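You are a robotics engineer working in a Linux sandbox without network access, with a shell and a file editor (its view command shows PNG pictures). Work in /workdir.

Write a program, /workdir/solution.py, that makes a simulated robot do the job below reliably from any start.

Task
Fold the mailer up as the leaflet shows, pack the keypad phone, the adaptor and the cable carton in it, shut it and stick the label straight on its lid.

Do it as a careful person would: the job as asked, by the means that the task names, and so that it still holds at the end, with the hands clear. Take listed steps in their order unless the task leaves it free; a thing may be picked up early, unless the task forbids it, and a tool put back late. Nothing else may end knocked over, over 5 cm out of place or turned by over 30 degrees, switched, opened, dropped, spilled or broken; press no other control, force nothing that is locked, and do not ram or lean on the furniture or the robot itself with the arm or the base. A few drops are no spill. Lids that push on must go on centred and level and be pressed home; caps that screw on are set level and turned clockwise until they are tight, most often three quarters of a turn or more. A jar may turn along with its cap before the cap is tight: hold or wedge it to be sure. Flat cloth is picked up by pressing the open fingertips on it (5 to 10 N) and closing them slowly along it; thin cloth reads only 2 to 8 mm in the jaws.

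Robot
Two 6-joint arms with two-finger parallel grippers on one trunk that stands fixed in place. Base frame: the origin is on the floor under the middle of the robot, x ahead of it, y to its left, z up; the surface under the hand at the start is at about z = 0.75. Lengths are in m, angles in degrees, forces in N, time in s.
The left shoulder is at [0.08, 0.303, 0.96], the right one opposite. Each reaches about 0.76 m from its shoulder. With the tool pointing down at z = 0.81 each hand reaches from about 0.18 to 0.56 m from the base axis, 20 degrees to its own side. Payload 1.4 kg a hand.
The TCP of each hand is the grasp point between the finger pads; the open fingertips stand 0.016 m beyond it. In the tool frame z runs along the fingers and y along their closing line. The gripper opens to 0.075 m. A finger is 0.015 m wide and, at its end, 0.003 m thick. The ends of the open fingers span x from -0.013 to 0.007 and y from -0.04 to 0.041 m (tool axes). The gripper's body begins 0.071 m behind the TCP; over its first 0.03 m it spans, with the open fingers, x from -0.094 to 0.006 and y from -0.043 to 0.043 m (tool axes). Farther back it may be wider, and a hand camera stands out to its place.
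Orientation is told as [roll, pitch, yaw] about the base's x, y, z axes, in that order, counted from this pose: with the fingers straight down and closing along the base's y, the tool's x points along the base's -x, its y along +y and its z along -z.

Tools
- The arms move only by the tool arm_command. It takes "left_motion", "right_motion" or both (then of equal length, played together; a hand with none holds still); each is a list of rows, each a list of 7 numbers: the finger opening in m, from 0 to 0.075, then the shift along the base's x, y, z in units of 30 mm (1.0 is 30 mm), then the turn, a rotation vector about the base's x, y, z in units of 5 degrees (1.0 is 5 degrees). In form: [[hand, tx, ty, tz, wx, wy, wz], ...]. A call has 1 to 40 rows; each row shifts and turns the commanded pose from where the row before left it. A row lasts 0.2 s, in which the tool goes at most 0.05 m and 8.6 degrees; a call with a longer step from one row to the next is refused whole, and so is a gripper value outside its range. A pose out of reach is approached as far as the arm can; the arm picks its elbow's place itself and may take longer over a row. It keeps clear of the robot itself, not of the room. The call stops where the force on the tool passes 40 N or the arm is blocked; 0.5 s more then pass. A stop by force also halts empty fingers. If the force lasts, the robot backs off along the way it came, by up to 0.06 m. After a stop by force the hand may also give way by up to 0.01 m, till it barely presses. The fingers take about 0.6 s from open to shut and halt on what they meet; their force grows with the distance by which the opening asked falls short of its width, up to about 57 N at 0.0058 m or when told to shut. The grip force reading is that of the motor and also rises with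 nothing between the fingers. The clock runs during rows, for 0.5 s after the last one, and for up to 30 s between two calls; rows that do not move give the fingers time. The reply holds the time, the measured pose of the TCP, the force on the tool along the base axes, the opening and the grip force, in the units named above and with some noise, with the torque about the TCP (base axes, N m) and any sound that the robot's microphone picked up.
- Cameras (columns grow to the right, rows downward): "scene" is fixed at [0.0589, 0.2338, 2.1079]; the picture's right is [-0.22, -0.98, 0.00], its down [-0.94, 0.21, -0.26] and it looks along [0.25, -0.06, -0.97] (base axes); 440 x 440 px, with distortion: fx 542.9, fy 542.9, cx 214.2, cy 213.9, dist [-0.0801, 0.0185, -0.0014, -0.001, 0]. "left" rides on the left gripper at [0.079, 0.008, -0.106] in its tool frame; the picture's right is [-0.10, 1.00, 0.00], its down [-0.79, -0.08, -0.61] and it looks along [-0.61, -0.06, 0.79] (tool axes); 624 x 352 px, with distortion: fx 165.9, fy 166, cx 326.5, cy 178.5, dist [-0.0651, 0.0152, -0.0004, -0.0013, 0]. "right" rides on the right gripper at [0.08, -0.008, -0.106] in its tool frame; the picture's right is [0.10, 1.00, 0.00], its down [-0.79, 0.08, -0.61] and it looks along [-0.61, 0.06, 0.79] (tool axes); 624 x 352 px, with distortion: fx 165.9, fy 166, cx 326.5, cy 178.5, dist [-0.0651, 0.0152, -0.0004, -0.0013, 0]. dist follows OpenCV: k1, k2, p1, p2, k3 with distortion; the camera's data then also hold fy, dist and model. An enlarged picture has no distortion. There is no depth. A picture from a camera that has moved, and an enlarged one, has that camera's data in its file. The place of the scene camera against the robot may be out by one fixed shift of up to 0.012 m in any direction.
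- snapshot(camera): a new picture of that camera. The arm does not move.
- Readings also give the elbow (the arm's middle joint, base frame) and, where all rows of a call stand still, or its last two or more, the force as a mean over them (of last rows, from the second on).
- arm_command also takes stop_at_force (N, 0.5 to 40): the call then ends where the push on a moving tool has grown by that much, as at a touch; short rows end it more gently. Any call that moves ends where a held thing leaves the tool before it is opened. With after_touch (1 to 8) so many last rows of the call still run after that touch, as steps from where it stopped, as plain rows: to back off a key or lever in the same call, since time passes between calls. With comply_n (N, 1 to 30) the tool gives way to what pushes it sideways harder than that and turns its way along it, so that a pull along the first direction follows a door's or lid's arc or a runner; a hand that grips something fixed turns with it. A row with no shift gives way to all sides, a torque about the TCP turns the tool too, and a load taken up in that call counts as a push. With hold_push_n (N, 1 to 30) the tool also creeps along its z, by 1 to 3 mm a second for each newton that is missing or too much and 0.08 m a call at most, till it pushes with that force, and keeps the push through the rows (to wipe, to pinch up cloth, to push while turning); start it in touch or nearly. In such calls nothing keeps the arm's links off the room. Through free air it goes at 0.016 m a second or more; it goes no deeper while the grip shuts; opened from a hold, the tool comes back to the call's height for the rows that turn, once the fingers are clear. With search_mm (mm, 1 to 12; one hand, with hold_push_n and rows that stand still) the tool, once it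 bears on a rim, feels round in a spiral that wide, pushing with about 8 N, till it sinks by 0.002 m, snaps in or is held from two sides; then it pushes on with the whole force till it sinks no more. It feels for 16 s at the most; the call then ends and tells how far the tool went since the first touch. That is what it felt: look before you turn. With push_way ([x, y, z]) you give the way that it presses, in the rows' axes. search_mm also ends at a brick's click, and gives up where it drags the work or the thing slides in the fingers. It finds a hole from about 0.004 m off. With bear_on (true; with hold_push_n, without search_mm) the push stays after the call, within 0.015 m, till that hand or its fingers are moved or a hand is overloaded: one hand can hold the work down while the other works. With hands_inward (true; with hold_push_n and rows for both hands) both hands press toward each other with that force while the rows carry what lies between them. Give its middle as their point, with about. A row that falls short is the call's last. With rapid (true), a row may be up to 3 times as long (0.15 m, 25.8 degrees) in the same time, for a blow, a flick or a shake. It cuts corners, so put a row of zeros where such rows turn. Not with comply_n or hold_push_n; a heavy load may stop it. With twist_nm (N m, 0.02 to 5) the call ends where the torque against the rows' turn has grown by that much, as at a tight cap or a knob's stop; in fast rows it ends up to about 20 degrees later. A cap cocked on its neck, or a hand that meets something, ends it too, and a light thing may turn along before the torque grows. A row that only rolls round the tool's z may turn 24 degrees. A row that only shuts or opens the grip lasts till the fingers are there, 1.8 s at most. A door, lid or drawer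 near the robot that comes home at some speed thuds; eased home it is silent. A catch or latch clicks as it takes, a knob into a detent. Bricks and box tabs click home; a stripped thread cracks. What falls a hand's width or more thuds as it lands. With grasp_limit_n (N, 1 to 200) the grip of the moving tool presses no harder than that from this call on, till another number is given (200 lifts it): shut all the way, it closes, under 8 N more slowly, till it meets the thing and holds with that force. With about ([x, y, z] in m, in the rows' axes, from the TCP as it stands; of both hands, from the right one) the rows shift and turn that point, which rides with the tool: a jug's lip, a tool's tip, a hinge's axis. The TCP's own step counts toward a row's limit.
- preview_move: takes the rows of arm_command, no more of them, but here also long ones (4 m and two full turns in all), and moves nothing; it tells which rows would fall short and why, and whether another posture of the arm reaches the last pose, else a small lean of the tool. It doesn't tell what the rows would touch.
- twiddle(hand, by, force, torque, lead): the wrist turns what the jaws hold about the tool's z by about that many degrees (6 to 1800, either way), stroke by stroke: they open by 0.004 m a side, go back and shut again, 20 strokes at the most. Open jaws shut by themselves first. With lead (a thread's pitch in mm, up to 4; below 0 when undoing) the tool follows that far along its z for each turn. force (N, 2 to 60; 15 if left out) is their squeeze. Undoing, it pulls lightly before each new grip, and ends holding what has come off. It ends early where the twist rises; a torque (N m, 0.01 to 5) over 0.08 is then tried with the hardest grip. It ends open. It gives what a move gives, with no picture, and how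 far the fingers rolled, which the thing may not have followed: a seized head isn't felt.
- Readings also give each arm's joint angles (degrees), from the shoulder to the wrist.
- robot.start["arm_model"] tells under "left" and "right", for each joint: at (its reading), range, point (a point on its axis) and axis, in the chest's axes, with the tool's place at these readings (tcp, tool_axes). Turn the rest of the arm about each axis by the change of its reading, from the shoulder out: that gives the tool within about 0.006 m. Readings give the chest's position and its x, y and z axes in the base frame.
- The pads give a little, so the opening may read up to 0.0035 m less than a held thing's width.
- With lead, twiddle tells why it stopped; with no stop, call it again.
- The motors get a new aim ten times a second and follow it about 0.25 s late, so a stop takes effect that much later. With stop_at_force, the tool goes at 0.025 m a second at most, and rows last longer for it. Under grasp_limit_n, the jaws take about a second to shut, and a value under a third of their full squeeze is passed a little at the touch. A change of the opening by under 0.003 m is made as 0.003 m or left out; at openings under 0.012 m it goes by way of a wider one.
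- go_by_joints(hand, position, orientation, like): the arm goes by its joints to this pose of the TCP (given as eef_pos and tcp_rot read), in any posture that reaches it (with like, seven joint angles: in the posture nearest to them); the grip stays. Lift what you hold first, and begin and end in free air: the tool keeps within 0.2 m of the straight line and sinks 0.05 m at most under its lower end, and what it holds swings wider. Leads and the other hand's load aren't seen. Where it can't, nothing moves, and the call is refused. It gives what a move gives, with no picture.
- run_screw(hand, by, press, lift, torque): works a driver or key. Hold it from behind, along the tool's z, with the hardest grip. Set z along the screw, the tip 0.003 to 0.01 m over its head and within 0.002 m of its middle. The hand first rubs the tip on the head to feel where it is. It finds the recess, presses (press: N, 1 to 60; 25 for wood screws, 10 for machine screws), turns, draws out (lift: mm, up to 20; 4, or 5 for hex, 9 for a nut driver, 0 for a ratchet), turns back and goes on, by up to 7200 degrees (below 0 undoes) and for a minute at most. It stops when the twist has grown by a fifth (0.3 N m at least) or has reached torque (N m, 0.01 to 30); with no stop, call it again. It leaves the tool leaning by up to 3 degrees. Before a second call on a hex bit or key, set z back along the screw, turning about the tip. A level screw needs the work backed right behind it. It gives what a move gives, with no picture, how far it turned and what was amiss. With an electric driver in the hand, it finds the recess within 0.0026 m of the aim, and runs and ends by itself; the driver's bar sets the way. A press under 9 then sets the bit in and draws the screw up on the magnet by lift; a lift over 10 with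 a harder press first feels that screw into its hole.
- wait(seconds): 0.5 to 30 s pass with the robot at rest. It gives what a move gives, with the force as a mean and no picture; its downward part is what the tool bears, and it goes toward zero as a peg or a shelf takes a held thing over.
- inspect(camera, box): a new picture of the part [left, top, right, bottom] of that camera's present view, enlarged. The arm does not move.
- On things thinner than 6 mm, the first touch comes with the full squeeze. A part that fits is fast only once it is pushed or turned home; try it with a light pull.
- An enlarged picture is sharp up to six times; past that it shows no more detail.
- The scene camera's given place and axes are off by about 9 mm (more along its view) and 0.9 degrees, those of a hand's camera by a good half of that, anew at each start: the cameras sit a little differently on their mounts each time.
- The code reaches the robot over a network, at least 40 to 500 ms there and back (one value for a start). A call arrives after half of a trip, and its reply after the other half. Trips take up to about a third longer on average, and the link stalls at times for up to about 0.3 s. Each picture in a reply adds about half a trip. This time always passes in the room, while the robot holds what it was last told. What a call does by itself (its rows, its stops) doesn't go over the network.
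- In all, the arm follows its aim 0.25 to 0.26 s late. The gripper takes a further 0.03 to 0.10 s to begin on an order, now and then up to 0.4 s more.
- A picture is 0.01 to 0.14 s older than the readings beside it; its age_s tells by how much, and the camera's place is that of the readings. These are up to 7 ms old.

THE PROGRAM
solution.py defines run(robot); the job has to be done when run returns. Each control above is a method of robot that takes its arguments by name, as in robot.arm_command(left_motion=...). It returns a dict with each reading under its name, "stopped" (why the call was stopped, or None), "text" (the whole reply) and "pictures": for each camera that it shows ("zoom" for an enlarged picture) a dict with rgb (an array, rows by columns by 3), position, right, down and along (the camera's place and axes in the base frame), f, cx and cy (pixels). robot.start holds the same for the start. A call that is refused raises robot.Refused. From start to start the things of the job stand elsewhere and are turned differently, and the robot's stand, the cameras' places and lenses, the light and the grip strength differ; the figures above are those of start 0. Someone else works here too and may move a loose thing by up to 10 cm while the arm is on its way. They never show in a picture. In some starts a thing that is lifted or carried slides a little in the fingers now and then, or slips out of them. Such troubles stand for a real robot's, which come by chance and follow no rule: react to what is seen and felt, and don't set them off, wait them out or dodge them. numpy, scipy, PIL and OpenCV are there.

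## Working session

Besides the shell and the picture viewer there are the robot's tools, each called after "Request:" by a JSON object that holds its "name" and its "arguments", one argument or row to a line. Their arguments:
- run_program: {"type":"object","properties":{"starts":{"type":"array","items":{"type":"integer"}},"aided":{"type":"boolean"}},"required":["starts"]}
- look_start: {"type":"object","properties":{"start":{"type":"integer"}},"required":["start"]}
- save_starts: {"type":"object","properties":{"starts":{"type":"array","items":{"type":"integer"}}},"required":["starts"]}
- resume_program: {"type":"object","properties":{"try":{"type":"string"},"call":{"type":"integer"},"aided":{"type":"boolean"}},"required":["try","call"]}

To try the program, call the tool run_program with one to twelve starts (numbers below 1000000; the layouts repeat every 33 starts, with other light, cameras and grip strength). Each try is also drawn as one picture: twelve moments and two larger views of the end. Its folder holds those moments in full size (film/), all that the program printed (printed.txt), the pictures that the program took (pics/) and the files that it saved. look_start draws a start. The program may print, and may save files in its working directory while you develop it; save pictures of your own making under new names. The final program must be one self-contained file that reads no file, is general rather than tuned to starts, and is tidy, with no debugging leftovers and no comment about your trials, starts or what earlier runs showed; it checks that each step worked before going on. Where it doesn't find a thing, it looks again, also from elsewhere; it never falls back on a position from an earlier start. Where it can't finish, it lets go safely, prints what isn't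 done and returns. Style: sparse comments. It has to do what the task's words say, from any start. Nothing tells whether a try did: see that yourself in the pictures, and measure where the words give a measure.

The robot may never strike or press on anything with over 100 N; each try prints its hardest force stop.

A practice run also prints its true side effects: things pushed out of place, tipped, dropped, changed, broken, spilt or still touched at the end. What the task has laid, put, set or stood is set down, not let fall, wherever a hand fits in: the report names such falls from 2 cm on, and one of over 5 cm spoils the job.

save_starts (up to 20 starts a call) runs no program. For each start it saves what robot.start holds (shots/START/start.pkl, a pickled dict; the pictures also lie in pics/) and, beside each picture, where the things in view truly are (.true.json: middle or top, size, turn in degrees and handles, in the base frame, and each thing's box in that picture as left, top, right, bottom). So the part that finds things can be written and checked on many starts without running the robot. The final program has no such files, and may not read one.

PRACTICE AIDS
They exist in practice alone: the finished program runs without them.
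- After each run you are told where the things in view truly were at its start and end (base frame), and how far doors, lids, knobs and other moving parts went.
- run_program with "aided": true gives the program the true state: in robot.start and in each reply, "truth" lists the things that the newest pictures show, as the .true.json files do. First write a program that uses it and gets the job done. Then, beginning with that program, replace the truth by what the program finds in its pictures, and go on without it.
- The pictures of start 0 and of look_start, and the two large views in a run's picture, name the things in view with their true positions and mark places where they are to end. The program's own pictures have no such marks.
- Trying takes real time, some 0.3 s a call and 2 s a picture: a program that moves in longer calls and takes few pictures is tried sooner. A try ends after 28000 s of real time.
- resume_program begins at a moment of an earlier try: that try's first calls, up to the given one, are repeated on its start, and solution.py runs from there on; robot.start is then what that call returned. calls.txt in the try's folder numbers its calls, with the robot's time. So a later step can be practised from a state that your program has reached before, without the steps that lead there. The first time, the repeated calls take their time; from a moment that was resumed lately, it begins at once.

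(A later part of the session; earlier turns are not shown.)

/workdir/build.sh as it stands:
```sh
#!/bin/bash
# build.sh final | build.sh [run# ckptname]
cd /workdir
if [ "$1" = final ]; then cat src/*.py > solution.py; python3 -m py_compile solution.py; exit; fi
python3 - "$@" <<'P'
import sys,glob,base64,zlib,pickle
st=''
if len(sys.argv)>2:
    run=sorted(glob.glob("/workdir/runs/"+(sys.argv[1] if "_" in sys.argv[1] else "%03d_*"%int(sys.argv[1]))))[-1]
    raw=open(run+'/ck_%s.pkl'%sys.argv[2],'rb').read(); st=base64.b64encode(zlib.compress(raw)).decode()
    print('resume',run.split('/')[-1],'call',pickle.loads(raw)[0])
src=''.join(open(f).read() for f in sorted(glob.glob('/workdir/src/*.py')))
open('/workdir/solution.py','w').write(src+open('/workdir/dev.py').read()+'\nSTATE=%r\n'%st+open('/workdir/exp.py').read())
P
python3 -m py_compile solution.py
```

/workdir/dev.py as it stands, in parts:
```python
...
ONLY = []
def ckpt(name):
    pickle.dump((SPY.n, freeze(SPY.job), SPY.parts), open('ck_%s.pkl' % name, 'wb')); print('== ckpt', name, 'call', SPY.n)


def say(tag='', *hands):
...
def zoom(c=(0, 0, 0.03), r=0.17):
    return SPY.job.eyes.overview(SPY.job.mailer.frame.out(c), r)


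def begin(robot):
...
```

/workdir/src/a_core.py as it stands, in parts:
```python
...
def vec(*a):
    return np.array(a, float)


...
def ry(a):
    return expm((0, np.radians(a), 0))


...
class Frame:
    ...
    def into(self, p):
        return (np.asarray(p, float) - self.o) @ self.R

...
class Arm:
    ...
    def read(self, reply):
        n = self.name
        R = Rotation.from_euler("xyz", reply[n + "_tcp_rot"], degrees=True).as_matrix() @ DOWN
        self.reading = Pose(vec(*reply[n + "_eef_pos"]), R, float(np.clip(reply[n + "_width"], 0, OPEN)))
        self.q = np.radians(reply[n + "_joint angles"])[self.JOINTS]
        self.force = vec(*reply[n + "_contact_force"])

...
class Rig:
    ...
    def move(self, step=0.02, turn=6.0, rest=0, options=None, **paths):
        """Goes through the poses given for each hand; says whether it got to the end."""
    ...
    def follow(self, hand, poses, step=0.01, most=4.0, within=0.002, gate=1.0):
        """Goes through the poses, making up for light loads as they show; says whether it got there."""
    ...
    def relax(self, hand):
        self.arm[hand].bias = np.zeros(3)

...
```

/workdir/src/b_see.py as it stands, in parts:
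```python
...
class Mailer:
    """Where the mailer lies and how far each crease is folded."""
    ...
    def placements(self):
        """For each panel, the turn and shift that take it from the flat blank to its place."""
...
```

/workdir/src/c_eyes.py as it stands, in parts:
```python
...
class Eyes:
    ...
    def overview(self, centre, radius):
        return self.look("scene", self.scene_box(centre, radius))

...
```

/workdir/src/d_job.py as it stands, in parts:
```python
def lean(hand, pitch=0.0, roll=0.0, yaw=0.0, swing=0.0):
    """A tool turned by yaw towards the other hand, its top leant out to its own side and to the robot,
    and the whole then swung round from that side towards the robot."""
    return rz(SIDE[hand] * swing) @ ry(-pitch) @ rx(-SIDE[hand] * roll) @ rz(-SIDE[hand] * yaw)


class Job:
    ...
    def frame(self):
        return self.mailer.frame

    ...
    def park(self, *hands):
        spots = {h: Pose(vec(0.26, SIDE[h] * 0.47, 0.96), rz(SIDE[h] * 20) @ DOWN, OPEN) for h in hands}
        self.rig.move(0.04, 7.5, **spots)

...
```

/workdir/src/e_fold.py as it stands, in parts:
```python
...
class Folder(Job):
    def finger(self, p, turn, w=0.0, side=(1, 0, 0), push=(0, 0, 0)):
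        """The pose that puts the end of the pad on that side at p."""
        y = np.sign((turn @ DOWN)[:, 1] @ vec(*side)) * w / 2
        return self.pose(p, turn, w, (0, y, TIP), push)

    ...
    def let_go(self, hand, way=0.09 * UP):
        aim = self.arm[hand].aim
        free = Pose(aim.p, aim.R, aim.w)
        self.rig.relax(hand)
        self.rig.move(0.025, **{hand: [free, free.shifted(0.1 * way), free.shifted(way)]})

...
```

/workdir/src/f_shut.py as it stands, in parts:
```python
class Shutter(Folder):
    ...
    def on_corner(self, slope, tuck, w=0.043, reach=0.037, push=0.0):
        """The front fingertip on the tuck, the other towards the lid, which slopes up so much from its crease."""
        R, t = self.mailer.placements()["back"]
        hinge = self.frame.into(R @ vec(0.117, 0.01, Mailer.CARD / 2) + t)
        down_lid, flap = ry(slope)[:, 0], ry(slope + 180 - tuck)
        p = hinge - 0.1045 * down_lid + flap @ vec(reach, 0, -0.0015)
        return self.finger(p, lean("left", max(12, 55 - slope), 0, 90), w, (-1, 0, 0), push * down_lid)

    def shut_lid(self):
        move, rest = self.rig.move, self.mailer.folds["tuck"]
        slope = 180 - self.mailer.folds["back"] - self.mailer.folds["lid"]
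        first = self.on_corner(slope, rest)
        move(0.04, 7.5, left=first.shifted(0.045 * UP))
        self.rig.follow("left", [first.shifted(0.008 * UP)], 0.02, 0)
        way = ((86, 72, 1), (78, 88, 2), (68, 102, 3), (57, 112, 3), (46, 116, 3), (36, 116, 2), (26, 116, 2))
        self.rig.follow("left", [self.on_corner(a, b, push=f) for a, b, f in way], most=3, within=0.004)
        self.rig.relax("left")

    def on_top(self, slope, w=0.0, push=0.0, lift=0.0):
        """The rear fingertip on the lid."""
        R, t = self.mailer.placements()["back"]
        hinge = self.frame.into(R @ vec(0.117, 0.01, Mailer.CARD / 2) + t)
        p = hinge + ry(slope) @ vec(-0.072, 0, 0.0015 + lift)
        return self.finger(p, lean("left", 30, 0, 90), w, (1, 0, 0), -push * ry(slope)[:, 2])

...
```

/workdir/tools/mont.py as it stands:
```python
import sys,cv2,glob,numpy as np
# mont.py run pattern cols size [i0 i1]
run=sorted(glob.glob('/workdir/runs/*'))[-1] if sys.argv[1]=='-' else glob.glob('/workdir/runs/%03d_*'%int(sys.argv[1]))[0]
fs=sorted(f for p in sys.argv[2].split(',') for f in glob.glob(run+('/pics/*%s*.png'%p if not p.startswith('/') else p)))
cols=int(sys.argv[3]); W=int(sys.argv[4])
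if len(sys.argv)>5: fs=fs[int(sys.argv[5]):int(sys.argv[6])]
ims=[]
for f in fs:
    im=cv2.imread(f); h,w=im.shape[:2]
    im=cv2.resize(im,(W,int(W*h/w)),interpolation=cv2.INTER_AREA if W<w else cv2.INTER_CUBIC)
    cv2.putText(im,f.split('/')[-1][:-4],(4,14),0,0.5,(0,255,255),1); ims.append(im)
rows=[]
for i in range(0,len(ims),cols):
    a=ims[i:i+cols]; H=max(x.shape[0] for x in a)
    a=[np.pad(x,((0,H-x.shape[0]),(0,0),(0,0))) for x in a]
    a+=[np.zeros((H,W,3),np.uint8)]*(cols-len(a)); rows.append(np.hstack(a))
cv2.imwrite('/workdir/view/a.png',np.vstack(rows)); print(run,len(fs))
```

Request:
{"name": "resume_program", "arguments": {
  "try": "064_start22",
  "call": 296,
  "aided": true
}}

```text
start 22: the program ran to its end; ended at 637 s after 63 calls; force stops 0; side effects: none; picture: runs/067_start22/film.png
truly, at the start (base frame, m): mailer middle [0.383, -0.005, 0.751], turned -96.0 degrees; keypad phone middle [0.407, 0.303, 0.758], turned 165.0 degrees; mailer inside top [0.387, -0.005, 0.753], turned -96.0 degrees; adaptor middle [0.557, 0.204, 0.761], turned -84.0 degrees; cable carton middle [0.68, 0.129, 0.759], turned 166.0 degrees; label middle [0.544, -0.313, 0.825], turned -106.0 degrees; mailer right front ear middle [0.287, -0.111, 0.751], turned to -0.0 degrees (shut 90.0, open 0.0); mailer right outer wall middle [0.369, -0.132, 0.751], turned to -0.0 degrees (shut 90.0, open 0.0); mailer right wall top middle [0.365, -0.166, 0.751], turned to 0.0 degrees (shut 90.0, open 0.0); mailer front wall middle [0.299, 0.005, 0.751], turned to -0.0 degrees (shut 90.0, open 0.0); mailer right inner wall middle [0.361, -0.2, 0.751], turned to 0.0 degrees (shut 90.0, open 0.0); mailer right back ear middle [0.454, -0.13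, 0.751], turned to 0.0 degrees (shut 90.0, open 0.0); mailer back wall middle [0.468, -0.014, 0.751], turned to -0.0 degrees (shut 90.0, open 0.0); mailer left front ear middle [0.313, 0.12, 0.751], turned to -0.0 degrees (shut 90.0, open 0.0); mailer left wall top middle [0.401, 0.157, 0.751], turned to 0.0 degrees (shut 90.0, open 0.0); mailer left inner wall middle [0.405, 0.191, 0.751], turned to 0.0 degrees (shut 90.0, open 0.0)
truly, at the end (base frame, m): mailer middle [0.381, 0.096, 0.751], turned -90.0 degrees; keypad phone middle [0.407, 0.303, 0.758], turned 165.0 degrees; adaptor middle [0.557, 0.204, 0.761], turned -84.0 degrees; cable carton middle [0.68, 0.129, 0.759], turned 166.0 degrees; label middle [0.544, -0.313, 0.825], turned -106.0 degrees; blue lead middle [0.403, 0.513, 0.752]; green lead middle [0.403, 0.401, 0.752]; blue plug middle [0.511, 0.489, 0.755], turned -90.0 degrees; green plug middle [0.512, 0.425, 0.756], turned -90.0 degrees; blue plug middle [0.51, 0.537, 0.754], turned -90.0 degrees; green plug middle [0.512, 0.377, 0.756], turned -90.0 degrees; mailer left lid wing middle [0.384, 0.179, 0.842], turned to 94.1 degrees (shut 90.0, open 0.0); mailer left wall top middle [0.382, 0.189, 0.815], turned to 84.4 degrees (shut 90.0, open 0.0); mailer left outer wall middle [0.382, 0.192, 0.783], turned to 89.6 degrees (shut 90.0, open 0.0); mailer left inner wall middle [0.382, 0.185, 0.784], turned to 95.0 degrees (shut 90.0, open 0.0); mailer tuck flap middle [0.344, 0.096, 0.89], turned to 68.8 degrees (shut 90.0, open 0.0)
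truly, parts that move: mailer right front ear turns from 90 (shut) to 0 (open) degrees: -0 at the start, -0 to -0 on the way, -0 at the end; mailer right outer wall turns from 90 (shut) to 0 (open) degrees: -0 at the start, -0 to 89.6 on the way, 89.6 at the end; mailer right wall top turns from 90 (shut) to 0 (open) degrees: 0 at the start, 0 to 83.7 on the way, 83.7 at the end; mailer front wall turns from 90 (shut) to 0 (open) degrees: -0 at the start, -0 to 91.2 on the way, 90.8 at the end; mailer right inner wall turns from 90 (shut) to 0 (open) degrees: 0 at the start, 0 to 95.8 on the way, 95.7 at the end; mailer right back ear turns from 90 (shut) to 0 (open) degrees: 0 at the start, 0 to 0 on the way, 0 at the end; mailer back wall turns from 90 (shut) to 0 (open) degrees: -0 at the start, -0 to 91.2 on the way, 91.1 at the end; mailer left front ear turns from 90 (shut) to 0 (open) degrees: -0 at the start, -0 to 89.5 on the way, 89.5 at the end
4 109] F[4 1 -1] w0 m[9 -5 4] 0 t3 bw=91 llwg=19 rlwg=92
324 follow+5 L[21 117 113] F[3 2 -1] w0 m[8 -5 4] 1 t3 bw=91 llwg=36 rlwg=92
325 follow+5 L[21 109 119] F[0 2 -1] w0 m[8 -5 4] 1 t3 bw=91 llwg=42 rlwg=92
326 follow+5 L[18 91 118] F[3 3 0] w0 m[8 -5 4] 1 t2 llwg=80 l=3 rlwg=92
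327 follow+5 L[21 64 116] F[1 2 0] w0 m[9 -5 2] 0 llwg=123 l=-2 tf=60
328 follow+5 L[37 51 119] F[0 1 0] w0 m[9 -5 1] 0 llwg=151 l=-4 tf=60
329 follow+5 L[54 47 118] F[-2 1 2] w0 m[9 -6 1] 0 bw=87 llwg=172 l=-7 tf=60
330 follow+5 L[64 49 119] F[-5 0 0] w0 m[9 -6 1] 0 bw=85 llwg=172 l=-11 tf=60
331 fold_wing+7 L[41 146 114] F[-4 -2 -1] w0 m[9 -6 2] 0 bw=89 llwg=94 rlwg=92
== ckpt wings call 337
338 shut_lid+4 L[42 14 234] F[-4 4 -2] w43 m[10 -6 1] 0 bw=89 llwg=94 rlwg=92 tf=60
339 follow+5 L[43 13 198] F[3 -2 2] w43 m[10 -6 1] 0 bw=89 llwg=94 rlwg=92 tf=63
340 follow+5 L[45 12 199] F[-2 1 -2] w43 m[10 -6 1] 0 bw=89 llwg=94 rlwg=92 tf=61
341 follow+5 L[46 11 200] F[1 0 0] w43 m[10 -6 1] 0 bw=89 llwg=94 rlwg=92 tf=61
342 follow+5 L[33 10 184] F[2 -2 2] w43 m[10 -6 1] 0 bw=90 llwg=94 l=2 rlwg=92 tf=78
343 follow+5 L[19 11 166] F[0 1 1] w43 m[10 -6 1] 0 bw=90 llwg=94 l=8 rlwg=92 tf=93
344 follow+5 L[12 10 148] F[0 1 4] w43 m[10 -6 1] 0 bw=91 llwg=94 l=14 rlwg=92 tf=110
345 follow+5 L[5 10 135] F[1 -1 4] w44 m[10 -6 1] 0 bw=91 llwg=94 l=19 rlwg=92 tf=117
346 follow+5 L[-1 9 116] F[1 0 5] w44 g3 m[10 -6 1] 0 bw=91 llwg=94 l=28 rlwg=92 tf=125
347 follow+5 L[-11 8 101] F[2 -1 4] w42 g3 m[10 -6 1] 0 bw=91 llwg=94 l=44 rlwg=92 tf=126
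348 follow+5 L[-22 8 84] F[2 -2 4] w42 g4 m[10 -6 1] 0 bw=91 llwg=94 l=61 rlwg=92 tf=122
== ckpt cup call 348
349 press_lid+2 L[-36 9 84] F[1 -1 2] w75 m[2 -6 3] 0 t1 bw=91 llwg=94 l=50 rlwg=92 tf=72
350 follow+5 L[-42 9 75] F[-2 1 8] w75 m[-2 -5 1] -1 bw=91 llwg=94 l=56 rlwg=92 tf=71
351 follow+5 L[-36 8 70] F[-3 0 11] w75 m[0 -6 6] 0 t5 bw=91 llwg=94 l=64 rlwg=92 tf=70
352 follow+5 L[-35 9 65] F[-5 1 20] w75 m[0 -6 7] 0 t6 bw=90 llwg=94 l=68 rlwg=92 tf=70
353 follow+5 L[-36 11 61] F[-4 0 20] w75 g2 m[0 -6 6] 0 t5 bw=90 llwg=94 l=68 rlwg=92 tf=70
354 follow+5 L[-35 11 62] F[-4 0 22] w75 g2 m[0 -6 6] 0 t5 bw=90 llwg=94 l=68 rlwg=92 tf=70
355 follow+5 L[-35 10 63] F[-4 0 21] w75 g2 m[1 -6 6] 0 t5 bw=90 llwg=94 l=68 rlwg=92 tf=70
356 press_lid+5 L[-35 11 61] F[-5 0 22] w75 g2 m[1 -6 6] 0 t5 bw=90 llwg=94 l=68 rlwg=92 tf=70
357 let_go+4 L[-51 15 134] F[0 0 -1] w75 m[-18 -2 1] 0 bw=91 llwg=94 l=36 rlwg=92 tf=69
359 end m[-18 -2 1] 0 llwg=94
== ckpt shut call 359
```

```bash
cd /workdir
python3 - <<'E'
s=open('src/f_shut.py').read()
a=s.index('    def on_top')
s=s[:a]+'''    def on_top(self, slope, pitch, w, push):
        """The rear fingertip on the lid."""
        R, t = self.mailer.placements()["back"]
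        hinge = self.frame.into(R @ vec(0.117, 0.01, Mailer.CARD / 2) + t)
        p = hinge + ry(slope) @ vec(-0.068, 0, 0.0015)
        return self.finger(p, lean("left", pitch, 0, 90), w, (1, 0, 0), -push * ry(slope)[:, 2])

    def press_lid(self):
        way = ((19, 22, 0.047, 5), (15, 8, 0.056, 5), (8, 2, 0.056, 6), (0, 2, 0.056, 8))
        for pose in way:
            self.rig.move(0.006, left=self.on_top(*pose))
        self.rig.move(0.01, rest=2, left=self.on_top(-1, 2, 0.056, 16))
        self.let_go("left")
'''
s=s.replace("(36, 116, 2), (26, 116, 2))","(36, 116, 2), (27, 116, 2), (20, 114, 2))")
s=s.replace('''        self.rig.follow("left", [self.on_corner(a, b, push=f) for a, b, f in way], most=3, within=0.004)
        self.rig.relax("left")
''','''        self.rig.follow("left", [self.on_corner(a, b, push=f) for a, b, f in way], most=3, within=0.004)
''')
s=s.replace('''        for pose in way:
            self.rig.move(0.006''','''        self.rig.relax("left")
        for pose in way:
            self.rig.move(0.006''')
open('src/f_shut.py','w').write(s)
E
cat > exp.py <<'E'
def run(robot):
    j=begin(robot); ONLY[:]=['lid','tuck','back wall']
    j.rig.follow('left',[j.on_corner(27,116,push=2),j.on_corner(20,114,push=2)],most=3,within=.004)
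    j.press_lid(); j.rig.robot.wait(seconds=3); say('up'); j.park('left'); zoom(); say('end'); ckpt('shut')
    j.eyes.overview(vec(.544,-.313,.82),.1)
E
./build.sh 67 cup
```

```text
resume 067_start22 call 348
```

Request:
{"name": "resume_program", "arguments": {
  "try": "067_start22",
  "call": 348,
  "aided": true
}}

```text
start 22: the program ran to its end; ended at 643 s after 14 calls; force stops 0; side effects: none; picture: runs/068_start22/film.png
truly, at the start (base frame, m): mailer middle [0.383, -0.005, 0.751], turned -96.0 degrees; keypad phone middle [0.407, 0.303, 0.758], turned 165.0 degrees; mailer inside top [0.387, -0.005, 0.753], turned -96.0 degrees; adaptor middle [0.557, 0.204, 0.761], turned -84.0 degrees; cable carton middle [0.68, 0.129, 0.759], turned 166.0 degrees; label middle [0.544, -0.313, 0.825], turned -106.0 degrees; mailer right front ear middle [0.287, -0.111, 0.751], turned to -0.0 degrees (shut 90.0, open 0.0); mailer right outer wall middle [0.369, -0.132, 0.751], turned to -0.0 degrees (shut 90.0, open 0.0); mailer right wall top middle [0.365, -0.166, 0.751], turned to 0.0 degrees (shut 90.0, open 0.0); mailer front wall middle [0.299, 0.005, 0.751], turned to -0.0 degrees (shut 90.0, open 0.0); mailer right inner wall middle [0.361, -0.2, 0.751], turned to 0.0 degrees (shut 90.0, open 0.0); mailer right back ear middle [0.454, -0.13, 0.751], turned to 0.0 degrees (shut 90.0, open 0.0); mailer back wall middle [0.468, -0.014, 0.751], turned to -0.0 degrees (shut 90.0, open 0.0); mailer left front ear middle [0.313, 0.12, 0.751], turned to -0.0 degrees (shut 90.0, open 0.0); mailer left wall top middle [0.401, 0.157, 0.751], turned to 0.0 degrees (shut 90.0, open 0.0); mailer left inner wall middle [0.405, 0.191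, 0.751], turned to 0.0 degrees (shut 90.0, open 0.0)
truly, at the end (base frame, m): mailer middle [0.4, 0.098, 0.751], turned -91.0 degrees; keypad phone middle [0.407, 0.303, 0.758], turned 165.0 degrees; adaptor middle [0.557, 0.204, 0.761], turned -84.0 degrees; cable carton middle [0.68, 0.129, 0.759], turned 166.0 degrees; label middle [0.544, -0.313, 0.825], turned -106.0 degrees; blue lead middle [0.403, 0.513, 0.752]; green lead middle [0.403, 0.401, 0.752]; blue plug middle [0.511, 0.489, 0.755], turned -90.0 degrees; green plug middle [0.512, 0.425, 0.756], turned -90.0 degrees; blue plug middle [0.51, 0.537, 0.754], turned -90.0 degrees; green plug middle [0.512, 0.377, 0.756], turned -90.0 degrees; mailer left wall top middle [0.401, 0.191, 0.815], turned to 84.3 degrees (shut 90.0, open 0.0); mailer left outer wall middle [0.401, 0.194, 0.783], turned to 89.6 degrees (shut 90.0, open 0.0); mailer left lid wing middle [0.402, 0.181, 0.789], turned to 94.1 degrees (shut 90.0, open 0.0); label feeder middle [0.593, -0.327, 0.787], turned -106.0 degrees; mailer front wall middle [0.345, 0.099, 0.783], turned to 89.3 degrees (shut 90.0, open 0.0)
truly, parts that move: mailer right front ear turns from 90 (shut) to 0 (open) degrees: -0 at the start, -0 to -0 on the way, -0 at the end; mailer right outer wall turns from 90 (shut) to 0 (open) degrees: -0 at the start, -0 to 89.6 on the way, 89.6 at the end; mailer right wall top turns from 90 (shut) to 0 (open) degrees: 0 at the start, 0 to 83.6 on the way, 83.6 at the end; mailer front wall turns from 90 (shut) to 0 (open) degrees: -0 at the start, -0 to 91.2 on the way, 89.3 at the end; mailer right inner wall turns from 90 (shut) to 0 (open) degrees: 0 at the start, 0 to 95.8 on the way, 95.7 at the end; mailer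 right back ear turns from 90 (shut) to 0 (open) degrees: 0 at the start, 0 to 0 on the way, 0 at the end; mailer back wall turns from 90 (shut) to 0 (open) degrees: -0 at the start, -0 to 91.2 on the way, 91 at the end; mailer left front ear turns from 90 (shut) to 0 (open) degrees: -0 at the start, -0 to 89.5 on the way, 89.5 at the end
349 follow+5 L[-12 9 92] F[-2 1 0] w41 g2 m[17 -9 1] 0 bw=91 llwg=94 l=56 rlwg=92 tf=121
350 follow+5 L[-17 7 81] F[2 -2 2] w42 g3 m[19 -9 2] 0 bw=91 llwg=94 l=65 rlwg=92 tf=118
351 follow+5 L[-20 8 78] F[2 -1 2] w42 g4 m[18 -8 1] 0 bw=91 llwg=94 l=67 rlwg=92 tf=116
352 follow+5 L[-23 9 77] F[2 0 2] w42 g4 m[16 -7 2] 0 bw=91 llwg=94 l=69 rlwg=92 tf=114
353 press_lid+4 L[-39 12 72] F[1 1 4] w48 m[6 -5 1] -1 bw=91 llwg=94 l=75 rlwg=92 tf=101
354 press_lid+4 L[-53 17 67] F[-1 2 2] w56 m[0 0 1] -1 bw=91 llwg=94 l=86 rlwg=92 tf=94
355 press_lid+4 L[-53 17 63] F[-3 2 3] w56 m[-1 0 1] -1 bw=91 llwg=94 l=91 rlwg=92 tf=88
356 press_lid+4 L[-51 16 62] F[0 -2 14] w56 m[-1 0 1] -1 bw=91 llwg=94 l=91 rlwg=92 tf=88
357 press_lid+5 L[-52 17 60] F[-1 -1 22] w56 m[0 0 1] -1 bw=91 llwg=94 l=91 rlwg=92 tf=88
358 let_go+4 L[-45 14 150] F[0 0 -3] w56 m[1 0 1] -1 bw=91 llwg=94 l=92 rlwg=92 tf=88
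359 up m[1 0 1] -1 bw=91 llwg=94 l=92 rlwg=92 tf=88
361 end m[1 0 1] -1 
== ckpt shut call 361
```

```bash
cd /workdir; python3 tools/mont.py 68 zoom 2 600
```

```text
/workdir/runs/068_start22 2
```

View /workdir/view/a.png

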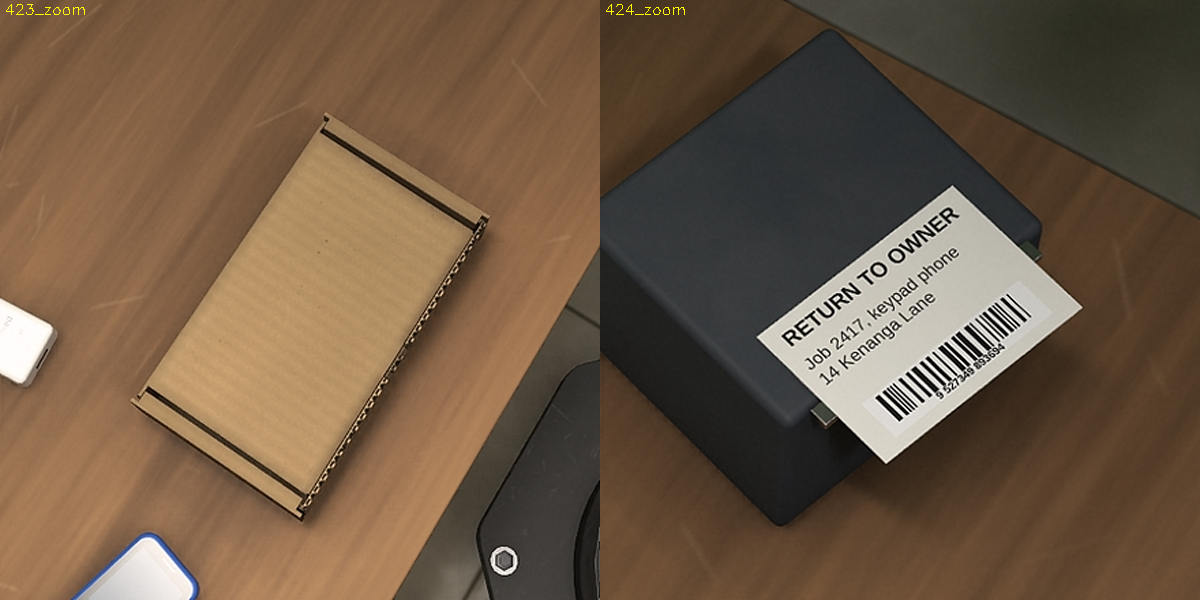

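```bash
cd /workdir; ls view pics runs/00[1-7]*/pics | head -80; python3 - <<'E'
import cv2
im=cv2.imread('/workdir/runs/068_start22/film.png'); print(im.shape); cv2.imwrite('/workdir/view/a.png',im[600:])
E
grep -ho '"name": "[a-z ]*"' -r shots/*/pics/*.true.json | sort | uniq -c | sort -rn
```

```text
pics:

runs/003_start3/pics:
000_left.json
000_left.png
000_right.json
000_right.png
000_scene.json
000_scene.png
001_scene.json
001_scene.png
002_zoom.json
002_zoom.png
003_zoom.json
003_zoom.png
004_zoom.json
004_zoom.png
005_zoom.json
005_zoom.png
006_zoom.json
006_zoom.png
007_zoom.json
007_zoom.png

runs/004_start16/pics:
000_left.json
000_left.png
000_right.json
000_right.png
000_scene.json
000_scene.png
002_zoom.json
002_zoom.png
003_zoom.json
003_zoom.png
004_zoom.json
004_zoom.png
005_zoom.json
005_zoom.png
006_zoom.json
006_zoom.png
007_zoom.json
007_zoom.png
008_zoom.json
008_zoom.png
009_zoom.json
009_zoom.png
010_zoom.json
010_zoom.png
011_zoom.json
011_zoom.png

runs/005_start16/pics:
000_left.json
000_left.png
000_right.json
000_right.png
000_scene.json
000_scene.png

runs/006_start16/pics:
000_left.json
000_left.png
000_right.json
000_right.png
000_scene.json
000_scene.png
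044_zoom.json
044_zoom.png
046_zoom.json
046_zoom.png
047_right.json
047_right.png
050_zoom.json
050_zoom.png
051_right.json
051_right.png
052_scene.json
052_scene.png

(1000, 1280, 3)
     99 "name": "mailer"
     99 "name": "mailer inside"
     99 "name": "label"
     99 "name": "keypad phone"
     99 "name": "cable carton"
     99 "name": "adaptor"
     84 "name": "mailer right wall top"
     84 "name": "mailer front wall"
     81 "name": "mailer right outer wall"
     81 "name": "mailer left front ear"
     78 "name": "mailer right front ear"
     72 "name": "mailer right inner wall"
     69 "name": "mailer left outer wall"
     63 "name": "mailer left inner wall"
     60 "name": "mailer left wall top"
     57 "name": "mailer right back ear"
     54 "name": "mailer back wall"
     51 "name": "green lead"
     33 "name": "blue lead"
     24 "name": "mailer left back ear"
     18 "name": "mailer right lid wing"
     18 "name": "green plug"
     15 "name": "mailer left lid wing"
     15 "name": "blue plug"
     12 "name": "mailer tuck flap"
     12 "name": "mailer lid"
      6 "name": "label feeder"
      3 "name": "yellow plug"
```

View /workdir/view/a.png

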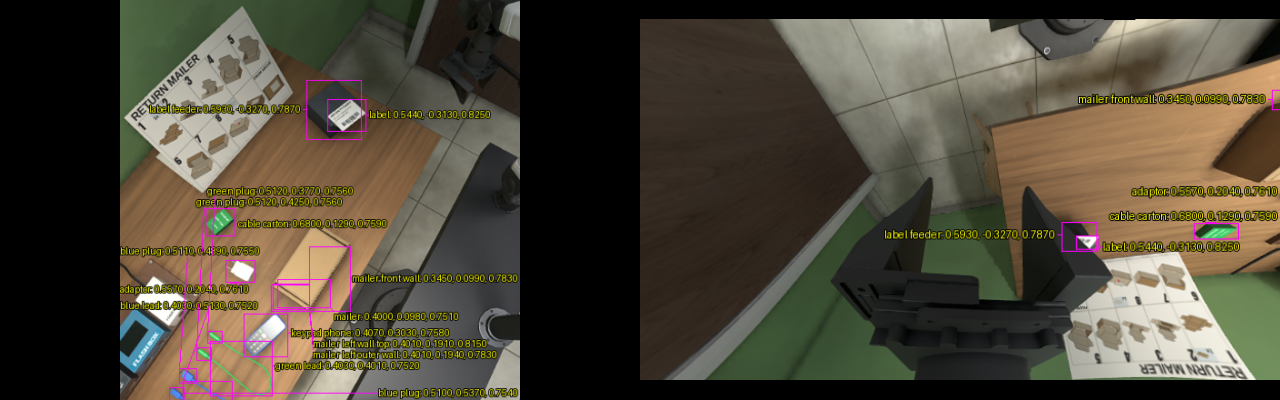

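```bash
cd /workdir; ls; wc -l src/*.py dev.py exp.py; cat build.sh
```

```text
__pycache__
build.sh
dev.py
exp.py
lib.py
pics
runs
shots
solution.py
src
start0
tools
view
  304 src/a_core.py
  226 src/b_see.py
  124 src/c_eyes.py
   87 src/d_job.py
  236 src/e_fold.py
   76 src/f_shut.py
  124 dev.py
    5 exp.py
 1182 total
#!/bin/bash
# build.sh final | build.sh [run# ckptname]
cd /workdir
if [ "$1" = final ]; then cat src/*.py > solution.py; python3 -m py_compile solution.py; exit; fi
python3 - "$@" <<'P'
import sys,glob,base64,zlib,pickle
st=''
if len(sys.argv)>2:
    run=sorted(glob.glob("/workdir/runs/"+(sys.argv[1] if "_" in sys.argv[1] else "%03d_*"%int(sys.argv[1]))))[-1]
    raw=open(run+'/ck_%s.pkl'%sys.argv[2],'rb').read(); st=base64.b64encode(zlib.compress(raw)).decode()
    print('resume',run.split('/')[-1],'call',pickle.loads(raw)[0])
src=''.join(open(f).read() for f in sorted(glob.glob('/workdir/src/*.py')))
open('/workdir/solution.py','w').write(src+open('/workdir/dev.py').read()+'\nSTATE=%r\n'%st+open('/workdir/exp.py').read())
P
python3 -m py_compile solution.py
```

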